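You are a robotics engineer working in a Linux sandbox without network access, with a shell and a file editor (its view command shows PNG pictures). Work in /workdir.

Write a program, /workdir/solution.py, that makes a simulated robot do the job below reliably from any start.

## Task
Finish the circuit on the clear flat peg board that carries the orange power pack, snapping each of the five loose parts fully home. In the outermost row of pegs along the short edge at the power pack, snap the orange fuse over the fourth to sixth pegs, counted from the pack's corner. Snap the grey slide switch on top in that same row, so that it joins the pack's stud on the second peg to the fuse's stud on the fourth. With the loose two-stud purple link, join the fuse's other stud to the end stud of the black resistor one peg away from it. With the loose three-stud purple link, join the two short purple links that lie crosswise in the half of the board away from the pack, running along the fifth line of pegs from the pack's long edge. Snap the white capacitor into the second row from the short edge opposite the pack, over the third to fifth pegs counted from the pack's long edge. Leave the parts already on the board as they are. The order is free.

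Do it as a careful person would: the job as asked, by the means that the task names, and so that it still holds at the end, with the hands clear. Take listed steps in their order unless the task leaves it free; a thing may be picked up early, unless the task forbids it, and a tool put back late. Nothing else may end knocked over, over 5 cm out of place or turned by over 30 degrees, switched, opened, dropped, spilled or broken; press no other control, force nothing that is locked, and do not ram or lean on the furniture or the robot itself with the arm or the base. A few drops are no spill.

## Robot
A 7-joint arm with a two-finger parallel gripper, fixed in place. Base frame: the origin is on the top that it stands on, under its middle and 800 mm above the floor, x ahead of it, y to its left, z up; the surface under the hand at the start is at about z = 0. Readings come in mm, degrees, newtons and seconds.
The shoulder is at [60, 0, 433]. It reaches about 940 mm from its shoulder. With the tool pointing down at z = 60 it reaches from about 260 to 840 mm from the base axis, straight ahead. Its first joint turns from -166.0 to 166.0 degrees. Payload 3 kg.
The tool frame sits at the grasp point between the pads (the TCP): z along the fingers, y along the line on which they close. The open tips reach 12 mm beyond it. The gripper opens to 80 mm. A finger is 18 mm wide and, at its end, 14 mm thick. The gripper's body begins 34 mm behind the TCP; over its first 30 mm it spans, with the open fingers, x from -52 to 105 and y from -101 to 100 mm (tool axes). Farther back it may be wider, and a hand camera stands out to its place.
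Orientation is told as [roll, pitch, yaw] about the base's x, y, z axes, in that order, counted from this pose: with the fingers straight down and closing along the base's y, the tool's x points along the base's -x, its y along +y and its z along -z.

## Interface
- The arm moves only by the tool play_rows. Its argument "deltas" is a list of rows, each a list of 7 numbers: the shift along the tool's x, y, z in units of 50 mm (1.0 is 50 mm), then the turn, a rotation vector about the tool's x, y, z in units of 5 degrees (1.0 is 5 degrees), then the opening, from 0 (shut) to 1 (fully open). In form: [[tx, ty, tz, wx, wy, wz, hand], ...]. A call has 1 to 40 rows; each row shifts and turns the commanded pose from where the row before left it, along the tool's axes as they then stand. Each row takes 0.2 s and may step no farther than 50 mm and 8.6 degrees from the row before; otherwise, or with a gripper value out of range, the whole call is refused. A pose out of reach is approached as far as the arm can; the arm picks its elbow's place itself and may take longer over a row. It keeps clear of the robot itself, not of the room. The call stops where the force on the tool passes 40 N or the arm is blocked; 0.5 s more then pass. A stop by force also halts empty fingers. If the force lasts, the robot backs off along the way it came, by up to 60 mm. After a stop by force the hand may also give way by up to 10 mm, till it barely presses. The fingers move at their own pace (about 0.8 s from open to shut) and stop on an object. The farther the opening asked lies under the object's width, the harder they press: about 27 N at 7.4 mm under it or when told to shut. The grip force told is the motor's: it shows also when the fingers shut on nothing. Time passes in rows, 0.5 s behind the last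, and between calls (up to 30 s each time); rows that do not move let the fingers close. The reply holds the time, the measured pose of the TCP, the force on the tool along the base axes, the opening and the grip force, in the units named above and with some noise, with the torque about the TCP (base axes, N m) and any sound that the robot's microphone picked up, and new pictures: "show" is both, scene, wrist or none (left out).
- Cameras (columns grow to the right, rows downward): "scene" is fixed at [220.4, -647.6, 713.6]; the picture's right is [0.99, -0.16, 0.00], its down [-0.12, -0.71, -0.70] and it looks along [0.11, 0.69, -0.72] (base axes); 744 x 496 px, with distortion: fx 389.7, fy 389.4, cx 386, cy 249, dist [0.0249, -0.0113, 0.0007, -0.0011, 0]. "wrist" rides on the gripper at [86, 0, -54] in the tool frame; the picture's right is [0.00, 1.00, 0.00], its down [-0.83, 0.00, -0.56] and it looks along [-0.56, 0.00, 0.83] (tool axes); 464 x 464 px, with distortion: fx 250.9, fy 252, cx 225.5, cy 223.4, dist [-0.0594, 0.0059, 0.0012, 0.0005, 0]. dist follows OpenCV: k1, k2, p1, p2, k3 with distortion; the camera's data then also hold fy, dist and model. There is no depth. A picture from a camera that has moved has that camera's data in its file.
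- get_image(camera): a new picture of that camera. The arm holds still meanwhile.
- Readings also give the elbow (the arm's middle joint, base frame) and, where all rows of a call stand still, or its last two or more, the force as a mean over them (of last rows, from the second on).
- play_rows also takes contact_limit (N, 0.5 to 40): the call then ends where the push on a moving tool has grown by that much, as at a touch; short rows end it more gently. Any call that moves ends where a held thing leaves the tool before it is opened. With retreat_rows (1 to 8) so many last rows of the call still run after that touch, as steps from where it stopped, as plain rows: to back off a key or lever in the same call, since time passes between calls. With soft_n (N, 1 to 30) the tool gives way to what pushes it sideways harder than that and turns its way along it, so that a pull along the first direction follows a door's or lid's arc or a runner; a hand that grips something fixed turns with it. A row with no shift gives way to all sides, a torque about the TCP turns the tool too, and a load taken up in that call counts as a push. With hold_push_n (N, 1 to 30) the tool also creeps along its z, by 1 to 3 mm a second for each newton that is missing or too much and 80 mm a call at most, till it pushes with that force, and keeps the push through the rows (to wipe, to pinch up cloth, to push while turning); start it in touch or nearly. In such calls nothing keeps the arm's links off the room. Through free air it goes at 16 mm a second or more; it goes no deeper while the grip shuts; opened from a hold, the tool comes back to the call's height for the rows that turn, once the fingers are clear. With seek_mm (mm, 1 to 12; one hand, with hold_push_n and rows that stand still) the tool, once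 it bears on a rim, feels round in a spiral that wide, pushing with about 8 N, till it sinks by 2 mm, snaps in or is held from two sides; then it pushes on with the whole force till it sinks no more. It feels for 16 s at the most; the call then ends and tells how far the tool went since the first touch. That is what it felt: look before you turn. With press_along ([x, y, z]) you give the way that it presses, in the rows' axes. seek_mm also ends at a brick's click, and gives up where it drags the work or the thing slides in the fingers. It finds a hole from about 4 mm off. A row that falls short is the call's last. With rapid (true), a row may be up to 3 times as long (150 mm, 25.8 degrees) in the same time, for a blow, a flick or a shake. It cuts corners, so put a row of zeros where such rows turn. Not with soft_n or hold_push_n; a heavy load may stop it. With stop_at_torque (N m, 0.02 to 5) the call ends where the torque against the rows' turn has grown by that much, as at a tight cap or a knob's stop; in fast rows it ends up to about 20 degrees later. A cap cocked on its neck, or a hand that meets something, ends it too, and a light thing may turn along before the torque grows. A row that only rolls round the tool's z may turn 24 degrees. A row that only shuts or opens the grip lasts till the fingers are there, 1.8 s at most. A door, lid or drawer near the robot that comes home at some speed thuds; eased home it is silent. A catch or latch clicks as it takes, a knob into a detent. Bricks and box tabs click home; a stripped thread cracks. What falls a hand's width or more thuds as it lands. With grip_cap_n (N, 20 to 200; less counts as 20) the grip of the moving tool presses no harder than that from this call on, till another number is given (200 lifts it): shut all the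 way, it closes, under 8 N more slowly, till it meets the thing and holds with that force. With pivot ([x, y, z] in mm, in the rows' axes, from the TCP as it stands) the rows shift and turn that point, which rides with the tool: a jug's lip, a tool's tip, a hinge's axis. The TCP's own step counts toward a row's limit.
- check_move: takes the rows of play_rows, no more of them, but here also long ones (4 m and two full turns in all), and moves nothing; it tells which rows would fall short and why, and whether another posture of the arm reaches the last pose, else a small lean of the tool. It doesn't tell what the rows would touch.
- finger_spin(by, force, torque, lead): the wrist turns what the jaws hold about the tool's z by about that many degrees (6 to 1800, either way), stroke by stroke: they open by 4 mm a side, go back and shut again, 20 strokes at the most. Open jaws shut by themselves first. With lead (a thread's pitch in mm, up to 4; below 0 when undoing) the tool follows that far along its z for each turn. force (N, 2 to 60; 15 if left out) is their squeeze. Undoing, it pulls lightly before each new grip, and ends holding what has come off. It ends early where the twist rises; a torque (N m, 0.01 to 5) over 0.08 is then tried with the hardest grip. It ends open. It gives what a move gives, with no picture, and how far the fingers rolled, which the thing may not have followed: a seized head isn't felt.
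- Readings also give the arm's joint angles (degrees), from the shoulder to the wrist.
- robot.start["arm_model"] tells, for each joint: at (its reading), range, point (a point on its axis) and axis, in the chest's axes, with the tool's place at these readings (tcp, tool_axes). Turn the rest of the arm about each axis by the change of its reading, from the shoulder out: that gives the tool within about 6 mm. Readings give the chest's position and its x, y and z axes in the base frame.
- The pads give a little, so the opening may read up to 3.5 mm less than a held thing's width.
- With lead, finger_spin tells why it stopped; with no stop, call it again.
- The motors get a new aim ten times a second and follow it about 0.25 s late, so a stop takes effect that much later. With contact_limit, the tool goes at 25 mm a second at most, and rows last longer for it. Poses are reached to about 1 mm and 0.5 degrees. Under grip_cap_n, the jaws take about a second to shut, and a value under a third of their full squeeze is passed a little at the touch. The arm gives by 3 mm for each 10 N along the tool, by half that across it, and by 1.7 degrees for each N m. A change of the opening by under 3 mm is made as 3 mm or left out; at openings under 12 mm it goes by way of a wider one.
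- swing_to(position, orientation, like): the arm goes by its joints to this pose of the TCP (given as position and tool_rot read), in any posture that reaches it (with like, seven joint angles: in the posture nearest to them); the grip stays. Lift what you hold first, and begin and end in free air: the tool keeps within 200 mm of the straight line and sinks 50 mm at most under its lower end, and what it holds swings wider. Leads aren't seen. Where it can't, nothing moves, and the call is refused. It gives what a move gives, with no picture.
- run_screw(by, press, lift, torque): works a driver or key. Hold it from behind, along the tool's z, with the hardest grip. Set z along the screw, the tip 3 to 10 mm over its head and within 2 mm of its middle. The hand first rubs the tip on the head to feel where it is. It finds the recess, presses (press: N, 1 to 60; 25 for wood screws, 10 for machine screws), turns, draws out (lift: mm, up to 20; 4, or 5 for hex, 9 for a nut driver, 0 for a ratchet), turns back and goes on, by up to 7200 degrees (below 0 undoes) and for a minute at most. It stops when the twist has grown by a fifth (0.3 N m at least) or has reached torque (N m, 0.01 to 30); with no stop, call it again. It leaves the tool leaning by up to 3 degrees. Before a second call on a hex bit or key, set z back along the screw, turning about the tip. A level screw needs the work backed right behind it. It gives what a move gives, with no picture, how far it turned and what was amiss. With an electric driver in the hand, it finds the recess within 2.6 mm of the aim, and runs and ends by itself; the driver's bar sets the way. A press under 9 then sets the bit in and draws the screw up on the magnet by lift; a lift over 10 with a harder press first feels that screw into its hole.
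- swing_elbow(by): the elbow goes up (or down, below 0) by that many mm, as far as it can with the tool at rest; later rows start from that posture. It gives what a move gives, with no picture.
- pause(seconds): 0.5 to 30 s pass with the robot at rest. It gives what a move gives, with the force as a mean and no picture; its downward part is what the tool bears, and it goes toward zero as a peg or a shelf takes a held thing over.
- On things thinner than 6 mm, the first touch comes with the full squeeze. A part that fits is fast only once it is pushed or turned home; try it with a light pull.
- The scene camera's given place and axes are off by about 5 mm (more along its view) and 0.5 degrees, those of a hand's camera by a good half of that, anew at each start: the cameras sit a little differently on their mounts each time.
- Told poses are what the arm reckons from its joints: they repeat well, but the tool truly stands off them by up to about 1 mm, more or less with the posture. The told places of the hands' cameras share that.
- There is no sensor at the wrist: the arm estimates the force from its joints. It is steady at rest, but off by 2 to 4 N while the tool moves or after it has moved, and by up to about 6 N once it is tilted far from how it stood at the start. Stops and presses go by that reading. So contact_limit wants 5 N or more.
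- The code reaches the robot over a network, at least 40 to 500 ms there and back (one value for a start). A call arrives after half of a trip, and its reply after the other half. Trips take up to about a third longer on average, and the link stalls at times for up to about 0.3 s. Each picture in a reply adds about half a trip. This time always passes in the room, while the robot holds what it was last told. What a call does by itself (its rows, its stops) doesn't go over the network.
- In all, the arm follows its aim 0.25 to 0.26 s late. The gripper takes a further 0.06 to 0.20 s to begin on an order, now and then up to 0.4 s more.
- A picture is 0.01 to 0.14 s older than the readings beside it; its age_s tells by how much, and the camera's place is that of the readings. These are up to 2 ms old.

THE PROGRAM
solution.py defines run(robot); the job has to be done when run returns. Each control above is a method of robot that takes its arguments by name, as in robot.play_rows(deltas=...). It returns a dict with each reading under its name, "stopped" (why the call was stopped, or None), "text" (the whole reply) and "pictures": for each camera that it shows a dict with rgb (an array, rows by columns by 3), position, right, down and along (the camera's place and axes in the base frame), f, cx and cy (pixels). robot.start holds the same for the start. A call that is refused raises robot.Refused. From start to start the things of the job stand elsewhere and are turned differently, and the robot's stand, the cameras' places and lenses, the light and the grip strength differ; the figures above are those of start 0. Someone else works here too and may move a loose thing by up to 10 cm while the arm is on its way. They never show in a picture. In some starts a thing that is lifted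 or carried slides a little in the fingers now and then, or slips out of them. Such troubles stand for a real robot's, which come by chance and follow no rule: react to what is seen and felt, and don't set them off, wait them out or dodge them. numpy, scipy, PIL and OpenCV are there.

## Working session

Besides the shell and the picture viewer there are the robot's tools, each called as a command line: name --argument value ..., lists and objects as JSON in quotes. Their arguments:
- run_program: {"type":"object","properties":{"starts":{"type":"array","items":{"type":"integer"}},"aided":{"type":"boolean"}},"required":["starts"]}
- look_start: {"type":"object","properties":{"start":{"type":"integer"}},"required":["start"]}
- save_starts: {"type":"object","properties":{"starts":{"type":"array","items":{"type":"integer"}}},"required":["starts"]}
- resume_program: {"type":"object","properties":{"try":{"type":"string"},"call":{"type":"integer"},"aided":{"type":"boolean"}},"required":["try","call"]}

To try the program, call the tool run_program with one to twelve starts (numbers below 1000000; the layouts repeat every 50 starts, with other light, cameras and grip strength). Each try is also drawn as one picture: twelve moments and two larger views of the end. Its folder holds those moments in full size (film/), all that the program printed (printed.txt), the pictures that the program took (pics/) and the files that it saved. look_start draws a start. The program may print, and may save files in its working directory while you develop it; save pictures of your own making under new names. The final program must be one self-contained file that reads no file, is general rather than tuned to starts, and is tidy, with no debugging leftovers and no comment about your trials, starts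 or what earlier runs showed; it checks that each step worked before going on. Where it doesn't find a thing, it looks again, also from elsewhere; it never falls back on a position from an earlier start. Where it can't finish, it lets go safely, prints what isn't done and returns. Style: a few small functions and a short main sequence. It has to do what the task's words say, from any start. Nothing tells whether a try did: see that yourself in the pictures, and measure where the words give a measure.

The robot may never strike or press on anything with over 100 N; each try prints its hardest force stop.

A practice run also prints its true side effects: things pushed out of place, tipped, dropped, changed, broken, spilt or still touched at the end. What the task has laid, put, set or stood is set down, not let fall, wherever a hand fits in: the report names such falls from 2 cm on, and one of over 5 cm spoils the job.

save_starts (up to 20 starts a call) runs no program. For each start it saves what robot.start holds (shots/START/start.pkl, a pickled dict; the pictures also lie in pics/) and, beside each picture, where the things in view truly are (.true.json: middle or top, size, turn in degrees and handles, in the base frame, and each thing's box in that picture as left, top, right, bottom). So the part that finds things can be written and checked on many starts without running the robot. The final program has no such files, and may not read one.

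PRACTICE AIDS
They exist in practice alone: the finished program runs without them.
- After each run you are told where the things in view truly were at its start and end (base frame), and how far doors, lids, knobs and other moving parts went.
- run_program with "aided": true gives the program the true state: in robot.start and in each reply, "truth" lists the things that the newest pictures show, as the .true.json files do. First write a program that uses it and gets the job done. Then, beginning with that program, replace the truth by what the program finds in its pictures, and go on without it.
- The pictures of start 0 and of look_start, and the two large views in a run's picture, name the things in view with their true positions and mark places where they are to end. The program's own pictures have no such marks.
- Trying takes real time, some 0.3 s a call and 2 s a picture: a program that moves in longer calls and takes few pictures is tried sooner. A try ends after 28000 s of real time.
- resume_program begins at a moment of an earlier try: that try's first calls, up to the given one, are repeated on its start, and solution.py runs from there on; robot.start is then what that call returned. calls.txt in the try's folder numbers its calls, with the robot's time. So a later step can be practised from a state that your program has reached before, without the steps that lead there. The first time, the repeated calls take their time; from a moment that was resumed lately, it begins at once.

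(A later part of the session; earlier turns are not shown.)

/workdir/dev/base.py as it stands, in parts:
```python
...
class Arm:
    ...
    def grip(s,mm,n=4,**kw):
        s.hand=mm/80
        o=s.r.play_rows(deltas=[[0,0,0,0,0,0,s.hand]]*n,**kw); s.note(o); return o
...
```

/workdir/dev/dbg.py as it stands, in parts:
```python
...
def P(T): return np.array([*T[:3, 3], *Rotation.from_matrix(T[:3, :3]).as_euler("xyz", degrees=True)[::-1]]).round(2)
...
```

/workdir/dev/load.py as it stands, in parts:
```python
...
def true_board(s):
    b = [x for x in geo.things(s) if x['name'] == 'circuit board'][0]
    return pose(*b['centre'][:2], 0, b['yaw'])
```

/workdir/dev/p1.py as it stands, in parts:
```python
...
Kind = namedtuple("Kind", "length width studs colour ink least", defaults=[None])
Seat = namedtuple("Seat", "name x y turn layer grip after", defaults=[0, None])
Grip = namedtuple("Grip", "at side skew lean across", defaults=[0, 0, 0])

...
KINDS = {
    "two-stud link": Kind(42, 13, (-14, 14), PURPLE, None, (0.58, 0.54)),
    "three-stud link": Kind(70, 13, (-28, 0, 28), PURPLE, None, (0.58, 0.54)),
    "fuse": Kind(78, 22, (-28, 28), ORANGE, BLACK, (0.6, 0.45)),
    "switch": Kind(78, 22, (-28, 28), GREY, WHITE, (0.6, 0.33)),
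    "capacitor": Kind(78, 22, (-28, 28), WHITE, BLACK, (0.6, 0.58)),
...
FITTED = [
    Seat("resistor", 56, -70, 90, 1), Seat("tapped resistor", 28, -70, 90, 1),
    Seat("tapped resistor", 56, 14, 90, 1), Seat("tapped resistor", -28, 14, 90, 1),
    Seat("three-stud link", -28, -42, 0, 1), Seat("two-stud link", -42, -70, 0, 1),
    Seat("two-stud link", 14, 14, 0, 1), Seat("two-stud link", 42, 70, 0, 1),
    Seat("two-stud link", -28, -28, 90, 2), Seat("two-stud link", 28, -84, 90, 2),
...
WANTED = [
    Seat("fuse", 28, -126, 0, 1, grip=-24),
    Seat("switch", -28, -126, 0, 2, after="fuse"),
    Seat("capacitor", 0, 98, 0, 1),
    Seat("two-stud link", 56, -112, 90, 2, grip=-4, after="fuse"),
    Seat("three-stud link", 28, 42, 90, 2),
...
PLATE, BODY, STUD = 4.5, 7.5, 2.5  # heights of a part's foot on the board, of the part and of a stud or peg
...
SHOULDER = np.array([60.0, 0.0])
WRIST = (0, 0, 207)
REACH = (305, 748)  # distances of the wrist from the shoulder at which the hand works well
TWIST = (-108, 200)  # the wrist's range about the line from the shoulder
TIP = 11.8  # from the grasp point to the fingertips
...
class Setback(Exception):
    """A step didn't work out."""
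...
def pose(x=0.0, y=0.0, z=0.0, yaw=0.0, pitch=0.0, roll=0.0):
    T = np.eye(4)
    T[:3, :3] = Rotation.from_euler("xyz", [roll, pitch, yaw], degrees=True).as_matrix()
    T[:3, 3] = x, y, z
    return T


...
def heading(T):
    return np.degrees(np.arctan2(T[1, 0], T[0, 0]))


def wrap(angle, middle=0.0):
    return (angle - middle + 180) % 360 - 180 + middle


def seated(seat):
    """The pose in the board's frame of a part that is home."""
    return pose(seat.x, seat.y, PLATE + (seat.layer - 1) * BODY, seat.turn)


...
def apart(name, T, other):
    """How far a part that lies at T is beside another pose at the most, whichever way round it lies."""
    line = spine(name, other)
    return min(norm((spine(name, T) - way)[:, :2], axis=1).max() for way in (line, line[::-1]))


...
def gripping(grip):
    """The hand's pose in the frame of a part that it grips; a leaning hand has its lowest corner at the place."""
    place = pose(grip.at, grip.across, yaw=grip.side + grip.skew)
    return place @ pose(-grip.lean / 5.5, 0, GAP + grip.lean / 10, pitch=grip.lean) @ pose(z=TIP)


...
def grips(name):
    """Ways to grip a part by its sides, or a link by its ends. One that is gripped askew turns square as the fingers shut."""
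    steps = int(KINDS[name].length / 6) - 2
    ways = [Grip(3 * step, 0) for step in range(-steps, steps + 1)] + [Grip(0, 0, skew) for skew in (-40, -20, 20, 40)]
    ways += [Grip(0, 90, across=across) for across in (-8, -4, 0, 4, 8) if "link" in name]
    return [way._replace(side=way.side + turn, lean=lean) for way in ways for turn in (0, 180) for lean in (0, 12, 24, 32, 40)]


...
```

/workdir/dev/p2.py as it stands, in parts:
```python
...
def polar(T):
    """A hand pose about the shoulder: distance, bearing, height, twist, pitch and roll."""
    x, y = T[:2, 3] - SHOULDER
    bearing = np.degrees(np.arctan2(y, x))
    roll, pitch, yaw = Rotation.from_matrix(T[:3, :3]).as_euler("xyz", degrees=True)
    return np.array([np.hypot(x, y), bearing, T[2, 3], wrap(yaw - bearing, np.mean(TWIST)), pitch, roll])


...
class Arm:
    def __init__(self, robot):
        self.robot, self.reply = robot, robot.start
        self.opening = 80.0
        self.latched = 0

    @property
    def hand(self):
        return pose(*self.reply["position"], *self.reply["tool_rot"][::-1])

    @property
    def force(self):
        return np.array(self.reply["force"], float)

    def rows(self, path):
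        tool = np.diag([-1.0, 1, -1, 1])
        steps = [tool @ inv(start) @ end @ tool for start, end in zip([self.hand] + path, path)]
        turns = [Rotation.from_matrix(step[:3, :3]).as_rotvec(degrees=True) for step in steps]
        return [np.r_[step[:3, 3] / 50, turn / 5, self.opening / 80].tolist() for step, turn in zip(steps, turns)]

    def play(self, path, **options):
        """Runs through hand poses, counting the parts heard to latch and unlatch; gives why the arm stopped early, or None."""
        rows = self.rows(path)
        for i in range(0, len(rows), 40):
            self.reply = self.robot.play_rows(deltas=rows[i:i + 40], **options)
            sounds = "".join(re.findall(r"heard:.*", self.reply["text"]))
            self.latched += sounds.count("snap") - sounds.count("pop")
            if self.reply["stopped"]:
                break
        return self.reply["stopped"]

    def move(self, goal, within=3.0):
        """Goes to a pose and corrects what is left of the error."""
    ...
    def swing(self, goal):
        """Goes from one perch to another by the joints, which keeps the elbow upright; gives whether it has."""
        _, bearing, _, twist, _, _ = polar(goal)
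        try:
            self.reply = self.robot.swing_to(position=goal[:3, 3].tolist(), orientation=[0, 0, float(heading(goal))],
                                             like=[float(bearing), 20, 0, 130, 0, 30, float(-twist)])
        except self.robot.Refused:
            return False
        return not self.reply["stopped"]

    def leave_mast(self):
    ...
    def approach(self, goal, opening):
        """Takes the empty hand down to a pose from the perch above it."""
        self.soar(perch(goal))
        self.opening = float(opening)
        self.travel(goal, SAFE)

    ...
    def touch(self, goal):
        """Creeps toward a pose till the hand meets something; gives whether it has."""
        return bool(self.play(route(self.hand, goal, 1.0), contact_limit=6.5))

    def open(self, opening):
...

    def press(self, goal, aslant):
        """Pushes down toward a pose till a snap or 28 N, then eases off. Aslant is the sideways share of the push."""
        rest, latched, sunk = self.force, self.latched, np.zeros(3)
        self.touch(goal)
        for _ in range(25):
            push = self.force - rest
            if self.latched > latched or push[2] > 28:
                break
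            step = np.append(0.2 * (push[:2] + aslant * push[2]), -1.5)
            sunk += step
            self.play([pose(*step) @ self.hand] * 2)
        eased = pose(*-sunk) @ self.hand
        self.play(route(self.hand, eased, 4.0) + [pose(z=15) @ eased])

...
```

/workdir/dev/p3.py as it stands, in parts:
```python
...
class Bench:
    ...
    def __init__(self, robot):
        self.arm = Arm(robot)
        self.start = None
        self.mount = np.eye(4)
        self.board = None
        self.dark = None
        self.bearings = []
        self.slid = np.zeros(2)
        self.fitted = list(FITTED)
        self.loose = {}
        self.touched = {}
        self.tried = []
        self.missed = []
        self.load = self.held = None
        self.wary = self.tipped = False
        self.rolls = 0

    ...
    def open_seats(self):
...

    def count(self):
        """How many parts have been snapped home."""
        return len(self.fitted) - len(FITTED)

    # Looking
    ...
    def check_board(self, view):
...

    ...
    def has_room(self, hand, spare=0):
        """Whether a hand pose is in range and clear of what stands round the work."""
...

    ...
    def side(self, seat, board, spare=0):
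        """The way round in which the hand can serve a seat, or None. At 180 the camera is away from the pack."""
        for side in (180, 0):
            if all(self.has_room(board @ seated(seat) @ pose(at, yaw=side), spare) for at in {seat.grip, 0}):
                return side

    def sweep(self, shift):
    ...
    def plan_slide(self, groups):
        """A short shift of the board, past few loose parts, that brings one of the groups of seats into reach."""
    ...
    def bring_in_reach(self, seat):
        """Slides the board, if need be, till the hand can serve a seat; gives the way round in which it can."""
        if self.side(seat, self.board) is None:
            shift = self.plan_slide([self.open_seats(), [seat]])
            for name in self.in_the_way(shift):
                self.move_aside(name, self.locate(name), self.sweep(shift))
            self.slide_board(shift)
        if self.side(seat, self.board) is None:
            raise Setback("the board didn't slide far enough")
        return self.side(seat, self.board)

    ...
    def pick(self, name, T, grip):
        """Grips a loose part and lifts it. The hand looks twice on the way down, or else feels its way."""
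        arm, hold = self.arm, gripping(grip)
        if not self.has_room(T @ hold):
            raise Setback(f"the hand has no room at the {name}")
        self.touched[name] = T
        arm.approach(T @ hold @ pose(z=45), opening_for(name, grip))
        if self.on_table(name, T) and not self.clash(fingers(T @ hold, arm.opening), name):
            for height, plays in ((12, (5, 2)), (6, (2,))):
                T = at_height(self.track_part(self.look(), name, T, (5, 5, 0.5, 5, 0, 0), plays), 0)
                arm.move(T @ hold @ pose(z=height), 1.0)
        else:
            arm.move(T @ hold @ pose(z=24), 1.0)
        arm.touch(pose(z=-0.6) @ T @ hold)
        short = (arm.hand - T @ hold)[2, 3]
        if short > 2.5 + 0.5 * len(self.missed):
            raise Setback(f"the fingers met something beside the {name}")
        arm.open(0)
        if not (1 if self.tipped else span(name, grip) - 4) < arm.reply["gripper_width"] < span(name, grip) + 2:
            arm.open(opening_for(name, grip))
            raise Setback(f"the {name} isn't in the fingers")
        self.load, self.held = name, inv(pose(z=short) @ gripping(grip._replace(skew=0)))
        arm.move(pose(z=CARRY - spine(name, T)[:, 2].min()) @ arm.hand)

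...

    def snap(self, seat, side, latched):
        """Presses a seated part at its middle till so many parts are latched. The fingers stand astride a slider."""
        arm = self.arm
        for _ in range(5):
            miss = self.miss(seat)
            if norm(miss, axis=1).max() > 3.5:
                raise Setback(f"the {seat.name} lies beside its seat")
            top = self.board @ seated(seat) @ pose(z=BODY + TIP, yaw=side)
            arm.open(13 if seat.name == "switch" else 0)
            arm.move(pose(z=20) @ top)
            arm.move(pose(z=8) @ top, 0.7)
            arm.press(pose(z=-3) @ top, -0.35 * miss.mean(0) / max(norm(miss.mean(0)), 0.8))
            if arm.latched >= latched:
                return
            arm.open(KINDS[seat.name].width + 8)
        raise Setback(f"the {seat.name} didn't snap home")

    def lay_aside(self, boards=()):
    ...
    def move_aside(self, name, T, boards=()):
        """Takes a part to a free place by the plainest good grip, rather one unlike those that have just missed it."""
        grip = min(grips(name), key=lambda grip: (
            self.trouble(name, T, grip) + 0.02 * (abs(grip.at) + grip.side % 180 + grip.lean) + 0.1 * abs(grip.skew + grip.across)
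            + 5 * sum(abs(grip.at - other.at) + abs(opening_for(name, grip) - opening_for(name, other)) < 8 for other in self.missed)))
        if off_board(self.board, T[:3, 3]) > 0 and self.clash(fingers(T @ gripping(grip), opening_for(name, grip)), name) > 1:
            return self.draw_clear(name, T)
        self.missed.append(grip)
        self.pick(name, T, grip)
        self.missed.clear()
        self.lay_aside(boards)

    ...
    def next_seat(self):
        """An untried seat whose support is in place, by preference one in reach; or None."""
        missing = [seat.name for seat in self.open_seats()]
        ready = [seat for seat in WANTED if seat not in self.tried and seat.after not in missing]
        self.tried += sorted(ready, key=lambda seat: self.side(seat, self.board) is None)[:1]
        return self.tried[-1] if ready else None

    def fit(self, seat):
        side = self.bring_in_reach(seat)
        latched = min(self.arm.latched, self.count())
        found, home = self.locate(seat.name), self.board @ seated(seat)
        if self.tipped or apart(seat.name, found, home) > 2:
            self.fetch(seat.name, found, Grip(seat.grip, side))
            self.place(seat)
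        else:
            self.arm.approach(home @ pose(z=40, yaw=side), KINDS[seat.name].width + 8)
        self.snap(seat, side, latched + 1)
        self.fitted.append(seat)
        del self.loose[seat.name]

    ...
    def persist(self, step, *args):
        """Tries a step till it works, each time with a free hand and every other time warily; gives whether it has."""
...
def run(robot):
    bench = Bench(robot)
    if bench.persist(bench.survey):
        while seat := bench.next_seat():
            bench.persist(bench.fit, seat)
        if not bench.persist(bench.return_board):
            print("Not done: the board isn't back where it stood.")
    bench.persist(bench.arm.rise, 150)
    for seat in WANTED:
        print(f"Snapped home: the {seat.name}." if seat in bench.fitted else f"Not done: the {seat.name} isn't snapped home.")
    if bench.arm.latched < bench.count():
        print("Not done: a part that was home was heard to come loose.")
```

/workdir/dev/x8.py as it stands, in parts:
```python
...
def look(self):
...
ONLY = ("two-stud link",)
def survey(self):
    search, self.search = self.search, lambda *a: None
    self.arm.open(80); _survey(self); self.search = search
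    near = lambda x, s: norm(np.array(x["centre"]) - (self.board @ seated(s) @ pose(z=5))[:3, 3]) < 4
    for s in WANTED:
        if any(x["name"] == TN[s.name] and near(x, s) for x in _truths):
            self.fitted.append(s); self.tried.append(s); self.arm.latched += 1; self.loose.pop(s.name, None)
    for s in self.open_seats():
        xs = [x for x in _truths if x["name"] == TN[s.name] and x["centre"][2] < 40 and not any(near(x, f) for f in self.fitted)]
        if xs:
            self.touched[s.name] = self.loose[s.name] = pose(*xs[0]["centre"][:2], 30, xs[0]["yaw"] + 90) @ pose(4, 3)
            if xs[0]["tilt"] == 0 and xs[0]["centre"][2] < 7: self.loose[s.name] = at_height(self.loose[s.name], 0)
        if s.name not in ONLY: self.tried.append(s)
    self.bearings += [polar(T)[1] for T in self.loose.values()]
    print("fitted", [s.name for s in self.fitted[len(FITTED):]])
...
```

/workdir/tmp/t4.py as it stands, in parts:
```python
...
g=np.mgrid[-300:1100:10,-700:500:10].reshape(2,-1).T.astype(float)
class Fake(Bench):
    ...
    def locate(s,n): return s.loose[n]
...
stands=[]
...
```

```bash
cd /workdir && cat tmp/t4.py dev/load.py; grep -n "PICK" runs/055_start153/log.txt runs/0*_start{3,103,6,106,14,114}/log.txt 2>/dev/null | grep capac | cut -c1-140
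```

```text
exec(open('/workdir/dev/load.py').read())
import time
REF={'three-stud link':(270,-50,0),'two-stud link':(270,70,0),'switch':(400,170,90),'fuse':(480,170,90),'capacitor':(560,170,90)}
g=np.mgrid[-300:1100:10,-700:500:10].reshape(2,-1).T.astype(float)
class Fake(Bench):
    def __init__(s, W, board):   # W: table frame in base frame
        s.W=W; s.arm=type('A',(),{'latched':0})(); s.load=None; s.board=board; s.slid=np.zeros(2); s.fitted=list(FITTED); s.tried=[]; s.missed=[]; s.notes=[]; s.tipped=False; s.touched={}
        s.loose={n:W@pose(x,y,0,a) for n,(x,y,a) in REF.items()}
        s.bearings=[polar(T)[1] for T in (board,*s.loose.values())]
        x,y=g.T; m=((x>=770)&(y>-210)&(y<150))|(x>870)|(y<-555)
        D=apply(W,np.c_[g[m],0*x[m]])[:,:2]
        ped=np.mgrid[-150:135:10,-130:131:10].reshape(2,-1).T
        s.dark=cKDTree(np.vstack([D,ped]))
    def locate(s,n): return s.loose[n]
    def slide_board(s,shift):
        h=s.handle(shift); assert h is not None, 'no handle'
        s.notes.append(f'B{int(norm(shift))}/l{polar(h)[4]:.0f}/o{norm(h[:2,3]-s.board[:2,3]):.0f}'); s.board=pose(*shift)@s.board; s.slid=s.slid+shift
    def pick(s,n,T,grip):
        tr=s.trouble(n,T,grip); s.arm.hand=T@gripping(grip); s.load=n; s.held=inv(gripping(grip._replace(skew=0))); s.last=(grip,tr)
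    def carry(s,goal):
        h=goal@inv(s.held); d=min(s.dark.query(apply(T,PALM)[:,:2])[0].min() for T in route(s.arm.hand,h,10)[3:] or [h])
        if d<4 and polar(h)[0]>450 and polar(s.arm.hand)[0]>300: s.notes.append('DARK-'+s.load[:3])
    def lay_aside(s,boards=()):
        T=s.free_place(boards); s.carry(T); g,tr=s.last
        s.notes.append(f'{"push" if len(boards) else "aside"}-{s.load[:3]}{int(norm((T-s.loose[s.load])[:2,3]))}({g.at:.0f},{g.skew},{g.lean}{f",T{tr:.0f}" if tr else ""})'); s.loose[s.load]=T
        x,y=apply(inv(s.W),T[:3,3])[:2]
        if x<230 or y<-400 or y>260: s.notes.append(f'AT({x:.0f},{y:.0f})')
    def place(s,seat): s.carry(s.board@seated(seat)); s.loose[seat.name]=s.board@seated(seat)
    def snap(s,seat,side,l):
        if side==0: s.notes.append(seat.name[:3]+'@0')
def sim(W,B):
    f=Fake(W,B); t=time.time()
    try:
        while seat:=f.next_seat(): f.fit(seat)
        f.return_board()
    except (Setback,AssertionError) as e: f.notes.append('FAIL '+str(e))
    return ' '.join(f.notes)+f' ({time.time()-t:.0f}s)'
stands=[]
for s in range(20):
    R,t=geo.tframe(s); W=pose(*t,0,np.degrees(np.arctan2(R[1,0],R[0,0]))); stands.append(W)
if len(sys.argv)<2:
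    for s in range(20): print(s,sim(stands[s],true_board(s)),flush=True)
else:
    rng=np.random.default_rng(int(sys.argv[1])); n=0
    while n<int(sys.argv[2]):
        k=rng.integers(20); W=stands[k]; b=(rng.uniform(340,630),rng.uniform(-295,0),0,rng.uniform(-180,180)); B=W@pose(*b)
        f=Fake(W,B)
        if polar(B)[0]>830 or polar(B)[0]<280 or min(off_board(B,spine(a,T)).min() for a,T in f.loose.items())<20 or f.dark.query(apply(B,grid(*BOARD,.08).reshape(-1,3))[:,:2])[0].min()<10: continue
        n+=1; r=sim(W,B)
        if 'FAIL' in r or 'DARK' in r or 'AT(' in r or r.count('B')>2: print(k,np.round(b),r,flush=True)
import sys, os
sys.path.insert(0, '/workdir/dev')
exec("".join(open(f'/workdir/dev/p{i}.py').read() for i in (1, 2, 3)))
import geo, pickle
np.set_printoptions(suppress=True, linewidth=170, precision=2)
def P(T): return np.array([*T[:3, 3], *Rotation.from_matrix(T[:3, :3]).as_euler("xyz", degrees=True)[::-1]]).round(2)
def true_board(s):
    b = [x for x in geo.things(s) if x['name'] == 'circuit board'][0]
    return pose(*b['centre'][:2], 0, b['yaw'])
runs/055_start153/log.txt:179:   PICK capacitor (0, 0, 20, 24, 0) trouble 0.0
runs/033_start103/log.txt:175:   PICK capacitor (0, 0, 20, 24) trouble 0.0
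runs/033_start103/log.txt:228:   PICK capacitor (0, 180, 0, 0) trouble 0.0
runs/033_start114/log.txt:253:   PICK capacitor (0, 0, 20, 24) trouble 0.0
runs/033_start114/log.txt:290:   PICK capacitor (0, 180, 0, 0) trouble 0.0
```

```bash
cd /workdir && mkdir -p dev/old7 && cp dev/p?.py dev/old7/ && python3 - <<'E'
import re
def sub(f, a, b):
    s = open(f).read(); assert s.count(a) == 1, (f, a, s.count(a)); open(f, 'w').write(s.replace(a, b))
p1, p2, p3 = (f'dev/p{i}.py' for i in (1, 2, 3))
sub(p1, '''    """Ways to grip a part by its sides, or a link by its ends. One that is gripped askew turns square as the fingers shut."""
    steps = int(KINDS[name].length / 6) - 2
    ways = [Grip(3 * step, 0) for step in range(-steps, steps + 1)] + [Grip(0, 0, skew) for skew in (-40, -20, 20, 40)]
    ways += [Grip(0, 90, across=across) for across in (-8, -4, 0, 4, 8) if "link" in name]
    return [way._replace(side=way.side + turn, lean=lean) for way in ways for turn in (0, 180) for lean in (0, 12, 24, 32, 40)]
''', '''    """Ways to grip a part by its sides, or a link by its ends. Gripped askew, it turns square as upright fingers shut."""
    steps = int(KINDS[name].length / 6) - 2
    ways = [Grip(3 * step, 0) for step in range(-steps, steps + 1)]
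    ways += [Grip(0, 90, across=across) for across in (-8, -4, 0, 4, 8) if "link" in name]
    ways = [way._replace(lean=lean) for way in ways for lean in (0, 12, 24, 32, 40)]
    ways += [Grip(0, 0, skew) for skew in (-40, -20, 20, 40)]
    return [way._replace(side=way.side + turn) for way in ways for turn in (0, 180)]
''')
E
python3 tmp/t4.py
```

```text
0 aside-two130(3,0,24) aside-thr178(0,0,32) (1s)
1 B44/l0/o69 B44/l0/o69 (1s)
2 aside-two78(0,0,12) aside-thr136(0,0,32) B70/l0/o69 B70/l0/o69 (1s)
3 push-cap80(0,0,24,T120) B80/l0/o91 B80/l0/o91 (1s)
4 B196/l10/o93 B196/l10/o93 (1s)
5 cap@0 B166/l0/o56 fus@0 swi@0 B166/l0/o56 (1s)
6 aside-cap126(0,0,32,T112) AT(520,290) B162/l14/o71 B162/l14/o71 (2s)
7 B117/l4/o63 aside-thr120(0,0,24) B117/l4/o63 (1s)
8 B142/l1/o56 B142/l1/o56 (1s)
9 aside-two130(3,0,24) aside-thr136(0,0,32) thr@0 (1s)
10 aside-two111(0,0,24) aside-thr120(0,0,32) (1s)
11 B136/l0/o91 B136/l0/o91 (1s)
12 aside-thr170(0,0,32) B70/l0/o56 aside-two108(0,0,24) B70/l0/o56 (2s)
13 thr@0 (0s)
14 push-thr133(0,0,0) AT(199,63) B160/l8/o90 aside-cap53(0,0,24,T120) B160/l8/o90 (1s)
15 aside-two111(0,0,24) aside-thr120(0,0,32) (1s)
16 aside-thr58(0,0,12) (0s)
17 aside-two113(0,0,24) aside-thr215(0,0,32) (1s)
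18 B70/l0/o91 B70/l0/o91 (0s)
19 aside-two108(0,0,24) aside-thr169(0,0,32) (1s)
```

```bash
cd /workdir && cat > tmp/t12.py <<'E'
import sys; sys.argv=['x','0','0']
exec(open('/workdir/tmp/t4.py').read())
for s in range(20):
    f=Fake(stands[s],true_board(s)); out=[]
    for n in ('capacitor','fuse'):
        T=f.loose[n]; d,b,_,tw,_,_=polar(T); out.append(f"{n[:3]} d{d:.0f} b{b:.0f} axis-vs-radial {wrap(2*tw)/2:.0f}")
    print(s,*out, 'stand', P(inv(stands[s]))[[0,1,3]].round())
E
python3 tmp/t12.py; grep -n "capacitor" -A14 runs/055_start152/log.txt | grep "press" | head -5 | cut -c1-150
```

```text
0 cap d528 b19 axis-vs-radial 71 fus d453 b22 axis-vs-radial 68 stand [0. 0. 0.]
1 cap d573 b78 axis-vs-radial -78 fus d495 b76 axis-vs-radial -76 stand [ -0. 350. -90.]
2 cap d568 b28 axis-vs-radial 62 fus d499 b33 axis-vs-radial 57 stand [   0. -100.    0.]
3 cap d773 b38 axis-vs-radial -83 fus d694 b38 axis-vs-radial -83 stand [-251.  300.  -45.]
4 cap d614 b83 axis-vs-radial -83 fus d535 b82 axis-vs-radial -82 stand [-50. 300. -90.]
5 cap d713 b84 axis-vs-radial -84 fus d634 b84 axis-vs-radial -84 stand [-150.  300.  -90.]
6 cap d769 b81 axis-vs-radial -81 fus d691 b80 axis-vs-radial -80 stand [-200.  350.  -90.]
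7 cap d594 b33 axis-vs-radial 57 fus d528 b37 axis-vs-radial 53 stand [   0. -150.    0.]
8 cap d671 b80 axis-vs-radial -80 fus d592 b78 axis-vs-radial -78 stand [-100.  350.  -90.]
9 cap d528 b19 axis-vs-radial 71 fus d453 b22 axis-vs-radial 68 stand [0. 0. 0.]
10 cap d547 b-26 axis-vs-radial 71 fus d472 b-23 axis-vs-radial 68 stand [  0. -50.  45.]
11 cap d713 b84 axis-vs-radial -84 fus d634 b84 axis-vs-radial -84 stand [-150.  300.  -90.]
12 cap d546 b24 axis-vs-radial 66 fus d474 b28 axis-vs-radial 62 stand [  0. -50.   0.]
13 cap d614 b83 axis-vs-radial -83 fus d535 b82 axis-vs-radial -82 stand [-50. 300. -90.]
14 cap d773 b38 axis-vs-radial -83 fus d694 b38 axis-vs-radial -83 stand [-251.  300.  -45.]
15 cap d547 b-26 axis-vs-radial 71 fus d472 b-23 axis-vs-radial 68 stand [  0. -50.  45.]
16 cap d653 b40 axis-vs-radial 50 fus d594 b45 axis-vs-radial 45 stand [   0. -250.    0.]
17 cap d546 b24 axis-vs-radial 66 fus d474 b28 axis-vs-radial 62 stand [  0. -50.   0.]
18 cap d731 b34 axis-vs-radial -79 fus d652 b33 axis-vs-radial -78 stand [-200.  350.  -45.]
19 cap d546 b24 axis-vs-radial 66 fus d474 b28 axis-vs-radial 62 stand [  0. -50.   0.]
339-#262 fit/snap/press/touch t409.4 [670.6, -60.1, 30.3] [-0.1, -0.4, 70.2] F [-0.2, -1.1, 2.8] w 0.0 22.1 stopped in row 5: the force on the tool ch
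340-#263 persist/fit/snap/press t410.4 [670.2, -60.3, 30.2] [-0.2, -0.5, 70.2] F [-1.1, -0.9, 5.0] w 0.0 22.2  stops so far: 1, the hardest at 40 N
341-#264 persist/fit/snap/press t411.4 [670.7, -60.3, 30.1] [-0.2, -0.5, 70.2] F [-2.8, -1.3, 8.1] w 0.0 21.8  stops so far: 1, the hardest at 40 N
342-#265 persist/fit/snap/press t412.5 [670.7, -60.2, 30.0] [-0.3, -0.5, 70.2] F [-2.1, -2.3, 9.6] w 0.0 21.7  stops so far: 1, the hardest at 40 N
343-#266 persist/fit/snap/press t413.5 [670.7, -60.2, 29.9] [-0.2, -0.3, 69.8] F [-2.2, 0.1, 13.6] w 0.0 21.4  stops so far: 1, the hardest at 40 N
```

```bash
cd /workdir && python3 - <<'E'
def sub(f, a, b):
    s = open(f).read(); assert s.count(a) == 1, (f, a, s.count(a)); open(f, 'w').write(s.replace(a, b))
p1, p2, p3 = (f'dev/p{i}.py' for i in (1, 2, 3))
sub(p1, 'Grip = namedtuple("Grip", "at side skew lean across", defaults=[0, 0, 0])', 'Grip = namedtuple("Grip", "at side skew lean across cant", defaults=[0, 0, 0, 0])')
sub(p1, 'Seat = namedtuple("Seat", "name x y turn layer grip after", defaults=[0, None])', 'Seat = namedtuple("Seat", "name x y turn layer grip press after", defaults=[0, 0, None])')
sub(p1, 'Seat("switch", -28, -126, 0, 2, after="fuse")', 'Seat("switch", -28, -126, 0, 2, press=-8, after="fuse")')
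sub(p1, 'REACH = (305, 748)  # distances of the wrist from the shoulder at which the hand works well\n',
        'REACH = (305, 760)  # distances of the wrist from the shoulder at which the hand works well\nFINE_REACH = 748  # the farthest for fitting a part\n')
sub(p1, 'pitch=grip.lean) @ pose(z=TIP)', 'pitch=grip.lean, roll=grip.cant) @ pose(z=TIP)')
sub(p1, '''    ways += [Grip(0, 0, skew) for skew in (-40, -20, 20, 40)]
''', '''    ways += [Grip(0, 0, skew) for skew in (-40, -20, 20, 40)] + [Grip(0, 0, cant=cant) for cant in (-5, 5)]
''')
sub(p1, '''Gripped askew, it turns square as upright fingers shut."""''', '''Gripped askew or canted, it turns square as the fingers shut."""''')

sub(p2, '''        self.latched = 0

''', '''        self.snaps = self.pops = 0

''')
sub(p2, '''    def rows(self, path):
''', '''    @property
    def latched(self):
        return self.snaps - self.pops

    def note(self, reply):
        """Takes in a reply, counting the parts heard to latch and to unlatch; gives why the arm stopped early, or None."""
        self.reply = reply
        sounds = "".join(re.findall(r"heard:.*", reply["text"]))
        self.snaps += sounds.count("snap")
        self.pops += sounds.count("pop")
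        return reply["stopped"]

    def rows(self, path):
''')
sub(p2, '''        """Runs through hand poses, counting the parts heard to latch and unlatch; gives why the arm stopped early, or None."""
        rows = self.rows(path)
        for i in range(0, len(rows), 40):
            self.reply = self.robot.play_rows(deltas=rows[i:i + 40], **options)
            sounds = "".join(re.findall(r"heard:.*", self.reply["text"]))
            self.latched += sounds.count("snap") - sounds.count("pop")
            if self.reply["stopped"]:
                break
        return self.reply["stopped"]
''', '''        """Runs through hand poses; gives why the arm stopped early, or None."""
        rows = self.rows(path)
        for i in range(0, len(rows), 40):
            if stopped := self.note(self.robot.play_rows(deltas=rows[i:i + 40], **options)):
                return stopped
''')
sub(p2, '''            self.reply = self.robot.swing_to(position=goal[:3, 3].tolist(), orientation=[0, 0, float(heading(goal))],
                                             like=[float(bearing), 20, 0, 130, 0, 30, float(-twist)])
        except self.robot.Refused:
            return False
        return not self.reply["stopped"]
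''', '''            return not self.note(self.robot.swing_to(position=goal[:3, 3].tolist(), orientation=[0, 0, float(heading(goal))],
                                                     like=[float(bearing), 20, 0, 130, 0, 30, float(-twist)]))
        except self.robot.Refused:
            return False
''')
sub(p2, 'rest, latched, sunk = self.force, self.latched, np.zeros(3)', 'rest, snaps, sunk = self.force, self.snaps, np.zeros(3)')
sub(p2, 'if self.latched > latched or push[2] > 28:', 'if self.snaps > snaps or push[2] > 28:')

sub(p3, '''    def count(self):
        """How many parts have been snapped home."""
        return len(self.fitted) - len(FITTED)
''', '''    def snapped(self):
        return self.fitted[len(FITTED):]

    def is_fast(self):
        """Whether as many parts were heard to stay latched as have been snapped home."""
        return self.arm.latched >= len(self.snapped())
''')
sub(p3, '''            if all(self.has_room(board @ seated(seat) @ pose(at, yaw=side), spare) for at in {seat.grip, 0}):
                return side
''', '''            hands = (board @ seated(seat) @ pose(at, yaw=side) for at in {seat.grip, seat.press})
            if all(norm(hand[:2, 3] - SHOULDER) < FINE_REACH - spare and self.has_room(hand, spare) for hand in hands):
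                return side
''')
sub(p3, 'self.plan_slide([self.open_seats(), [seat]])', 'self.plan_slide([{seat, *self.open_seats()}, {seat}])')
sub(p3, '''                arm.move(T @ hold @ pose(z=height), 1.0)
        else:
            arm.move(T @ hold @ pose(z=24), 1.0)
        arm.touch(pose(z=-0.6) @ T @ hold)
''', '''                arm.move(T @ hold @ pose(z=height), 1.0)
            arm.touch(pose(z=0.5 * (grip.lean == grip.cant == 0)) @ T @ hold)
        else:
            arm.move(T @ hold @ pose(z=24), 1.0)
            arm.touch(pose(z=-0.6) @ T @ hold)
''')
sub(p3, 'gripping(grip._replace(skew=0))', 'gripping(grip._replace(skew=0, cant=0))')
sub(p3, '''    def snap(self, seat, side, latched):
        """Presses a seated part at its middle till so many parts are latched. The fingers stand astride a slider."""
        arm = self.arm
        for _ in range(5):
            miss = self.miss(seat)
            if norm(miss, axis=1).max() > 3.5:
                raise Setback(f"the {seat.name} lies beside its seat")
            top = self.board @ seated(seat) @ pose(z=BODY + TIP, yaw=side)
            arm.open(13 if seat.name == "switch" else 0)
            arm.move(pose(z=20) @ top)
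            arm.move(pose(z=8) @ top, 0.7)
            arm.press(pose(z=-3) @ top, -0.35 * miss.mean(0) / max(norm(miss.mean(0)), 0.8))
            if arm.latched >= latched:
                return
            arm.open(KINDS[seat.name].width + 8)
        raise Setback(f"the {seat.name} didn't snap home")
''', '''    def hover(self, seat, side):
        self.arm.approach(self.board @ seated(seat) @ pose(z=40, yaw=side), KINDS[seat.name].width + 8)

    def push(self, seat, side, aslant=np.zeros(2)):
        """Presses once on the part at a seat. The fingers stand astride a slider."""
        top = self.board @ seated(seat) @ pose(seat.press, 0, BODY + TIP, side)
        self.arm.open(13 if seat.name == "switch" else 0)
        self.arm.move(pose(z=20) @ top)
        self.arm.move(pose(z=8) @ top, 0.7)
        self.arm.press(pose(z=-3) @ top, aslant)

    def snap(self, seat, side):
        """Presses a seated part down and toward its place till it is heard to latch."""
        for _ in range(5):
            miss = self.miss(seat)
            if norm(miss, axis=1).max() > 3.5:
                raise Setback(f"the {seat.name} lies beside its seat")
            self.push(seat, side, -0.35 * miss.mean(0) / max(norm(miss.mean(0)), 0.8))
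            if self.arm.snaps > self.tried[seat]:
                return
            self.arm.open(KINDS[seat.name].width + 8)
        raise Setback(f"the {seat.name} didn't snap home")

    def secure(self):
        """Presses the snapped parts again, first the last one and then from the bottom up, till none is loose."""
        for seat in self.snapped()[-1:] * 4 + sorted(self.snapped() * 2, key=WANTED.index):
            if not self.is_fast():
                side = self.bring_in_reach(seat)
                self.hover(seat, side)
                self.check_board(self.look())
                self.push(seat, side)
        if not self.is_fast():
            raise Setback("a part has come loose")
''')
sub(p3, '+ 0.1 * abs(grip.skew + grip.across)', '+ 0.1 * abs(grip.skew + grip.across + grip.cant)')
sub(p3, '''        """An untried seat whose support is in place, by preference one in reach; or None."""
        missing = [seat.name for seat in self.open_seats()]
        ready = [seat for seat in WANTED if seat not in self.tried and seat.after not in missing]
        self.tried += sorted(ready, key=lambda seat: self.side(seat, self.board) is None)[:1]
        return self.tried[-1] if ready else None
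''', '''        """An untried seat whose support is in place, by preference one in reach; or None. Notes the snaps heard so far."""
        missing = [seat.name for seat in self.open_seats()]
        ready = [seat for seat in WANTED if seat not in self.tried and seat.after not in missing]
        if ready:
            seat = min(ready, key=lambda seat: self.side(seat, self.board) is None)
            self.tried[seat] = self.arm.snaps
            return seat
''')
sub(p3, '        self.tried = []\n', '        self.tried = {}\n')
sub(p3, '''        latched = min(self.arm.latched, self.count())
        found, home = self.locate(seat.name), self.board @ seated(seat)
        if self.tipped or apart(seat.name, found, home) > 2:
''', '''        found = self.locate(seat.name)
        if self.tipped or apart(seat.name, found, self.board @ seated(seat)) > 2:
''')
sub(p3, '''            self.arm.approach(home @ pose(z=40, yaw=side), KINDS[seat.name].width + 8)
        self.snap(seat, side, latched + 1)
''', '''            self.hover(seat, side)
        self.snap(seat, side)
''')
sub(p3, '''            bench.persist(bench.fit, seat)
        if not bench.persist(bench.return_board):
            print("Not done: the board isn't back where it stood.")
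''', '''            bench.persist(bench.fit, seat)
            bench.persist(bench.secure)
        for step in (bench.return_board, bench.secure, bench.return_board):
            bench.persist(step)
''')
sub(p3, '''    if bench.arm.latched < bench.count():
        print("Not done: a part that was home was heard to come loose.")''', '''    if not bench.is_fast():
        print("Not done: a part that was home was heard to come loose.")
    if norm(bench.slid) > 15:
        print("Not done: the board isn't back where it stood.")''')
sub('tmp/t4.py', "type('A',(),{'latched':0})()", "type('A',(),{'snaps':0})()")
sub('tmp/t4.py', "s.tried=[]", "s.tried={}")
sub('tmp/t4.py', "def snap(s,seat,side,l)", "def snap(s,seat,side)")
sub('tmp/t4.py', "_replace(skew=0)", "_replace(skew=0,cant=0)")
sub('tmp/t4.py', "{g.skew},{g.lean}", "{g.skew},{g.lean},c{g.cant}")
sub('dev/x8.py', "self.tried.append(s); self.arm.latched += 1;", "self.tried[s] = 0; self.arm.snaps += 1;")
sub('dev/x8.py', "if s.name not in ONLY: self.tried.append(s)", "if s.name not in ONLY: self.tried[s] = 0")
E
python3 tmp/t4.py; grep -n "#2[0-9][0-9].*\(drag\|slide\)\|SETBACK\|ON BOARD\|PICK" runs/055_start157/log.txt | cut -c1-210 | head -60
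```

```text
0 aside-two130(3,0,24,c0) aside-thr178(0,0,32,c0) (1s)
1 B50/l0/o69 B50/l0/o69 (1s)
2 aside-two78(0,0,12,c0) aside-thr136(0,0,32,c0) B70/l0/o69 B70/l0/o69 (1s)
3 push-cap72(0,0,0,c5) B80/l0/o91 B80/l0/o91 (1s)
4 B206/l10/o93 B206/l10/o93 (1s)
5 cap@0 B166/l0/o56 fus@0 swi@0 B166/l0/o56 (1s)
6 aside-cap113(0,0,0,c-5) AT(530,280) B166/l14/o71 B166/l14/o71 (2s)
7 B117/l4/o63 aside-thr120(0,0,24,c0) B117/l4/o63 (1s)
8 B148/l1/o56 B148/l1/o56 (1s)
9 aside-two130(3,0,24,c0) aside-thr136(0,0,32,c0) thr@0 (1s)
10 aside-two111(0,0,24,c0) aside-thr120(0,0,32,c0) (1s)
11 B136/l0/o91 B136/l0/o91 (1s)
12 aside-thr170(0,0,32,c0) B70/l0/o56 aside-two108(0,0,24,c0) B70/l0/o56 (2s)
13 thr@0 (0s)
14 push-thr133(0,0,0,c0) AT(199,63) B160/l8/o90 aside-cap42(0,0,0,c-5) B160/l8/o90 (1s)
15 aside-two111(0,0,24,c0) aside-thr120(0,0,32,c0) (1s)
16 aside-thr58(0,0,12,c0) (0s)
17 aside-two113(0,0,24,c0) aside-thr215(0,0,32,c0) (1s)
18 B70/l0/o91 B70/l0/o91 (0s)
19 aside-two108(0,0,24,c0) aside-thr169(0,0,32,c0) (1s)
39:   PICK fuse (-24, 180, 0, 0, 0) trouble 0.0
84:   PICK switch (0, 180, 0, 0, 0) trouble 0.0
177:   ON BOARD two-stud link [269.9 220.   -0.4  -0.1  -0.3] rel [235. 201.  -0. -65.] 
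178:   PICK two-stud link (-4, 180, 0, 0, 0) trouble 0.0
239:!! SETBACK the board didn't slide far enough
251:#200 slide_board/drag/rise/move t366.6 [441.8, -137.6, 88.9] [0.1, 0.1, -23.1] F [0.4, 1.4, -0.5] w 0.0 24.9  stops so far: 1, the hardest at 40 N
252:#201 slide_board/drag/rise/move t367.9 [442.1, -138.4, 95.1] [0.1, 0.1, -23.1] F [1.2, 1.8, -0.3] w 0.0 25.1  stops so far: 1, the hardest at 40 N
255:#204 slide_board/find_board/look_from/look PIC wrist
269:   ON BOARD capacitor [560.  320.    0.2  90.   -0.2] rel [407.  78.   0.  24.] 
270:   PICK capacitor (0, 180, 0, 0, 0) trouble 0.0
301:!! SETBACK the capacitor isn't where it was expected
319:   ON BOARD capacitor [375.1 -45.    6.5  65.6  -0.5] rel [-3. 98.  7. -0.] 
320:   PICK capacitor (0, 0, 0, 0, 0) trouble 0.0
349:   ON BOARD capacitor [444.7 114.9   0.2  65.8  -0.3] rel [173. 101.   0.  -0.] 
350:   PICK capacitor (0, 180, 0, 0, 0) trouble 0.0
367:!! SETBACK the capacitor isn't where it was expected
388:   ON BOARD capacitor [ 647.7 -133.    -0.    65.8   -0.2] rel [  28. -185.   -0.   -0.] 
389:   PICK capacitor (0, 180, 0, 0, 0) trouble 0.0
438:   PICK three-stud link (0, 0, 0, 24, 0) trouble 0.0
461:   PICK three-stud link (0, 180, 0, 0, 0) trouble 0.0
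```

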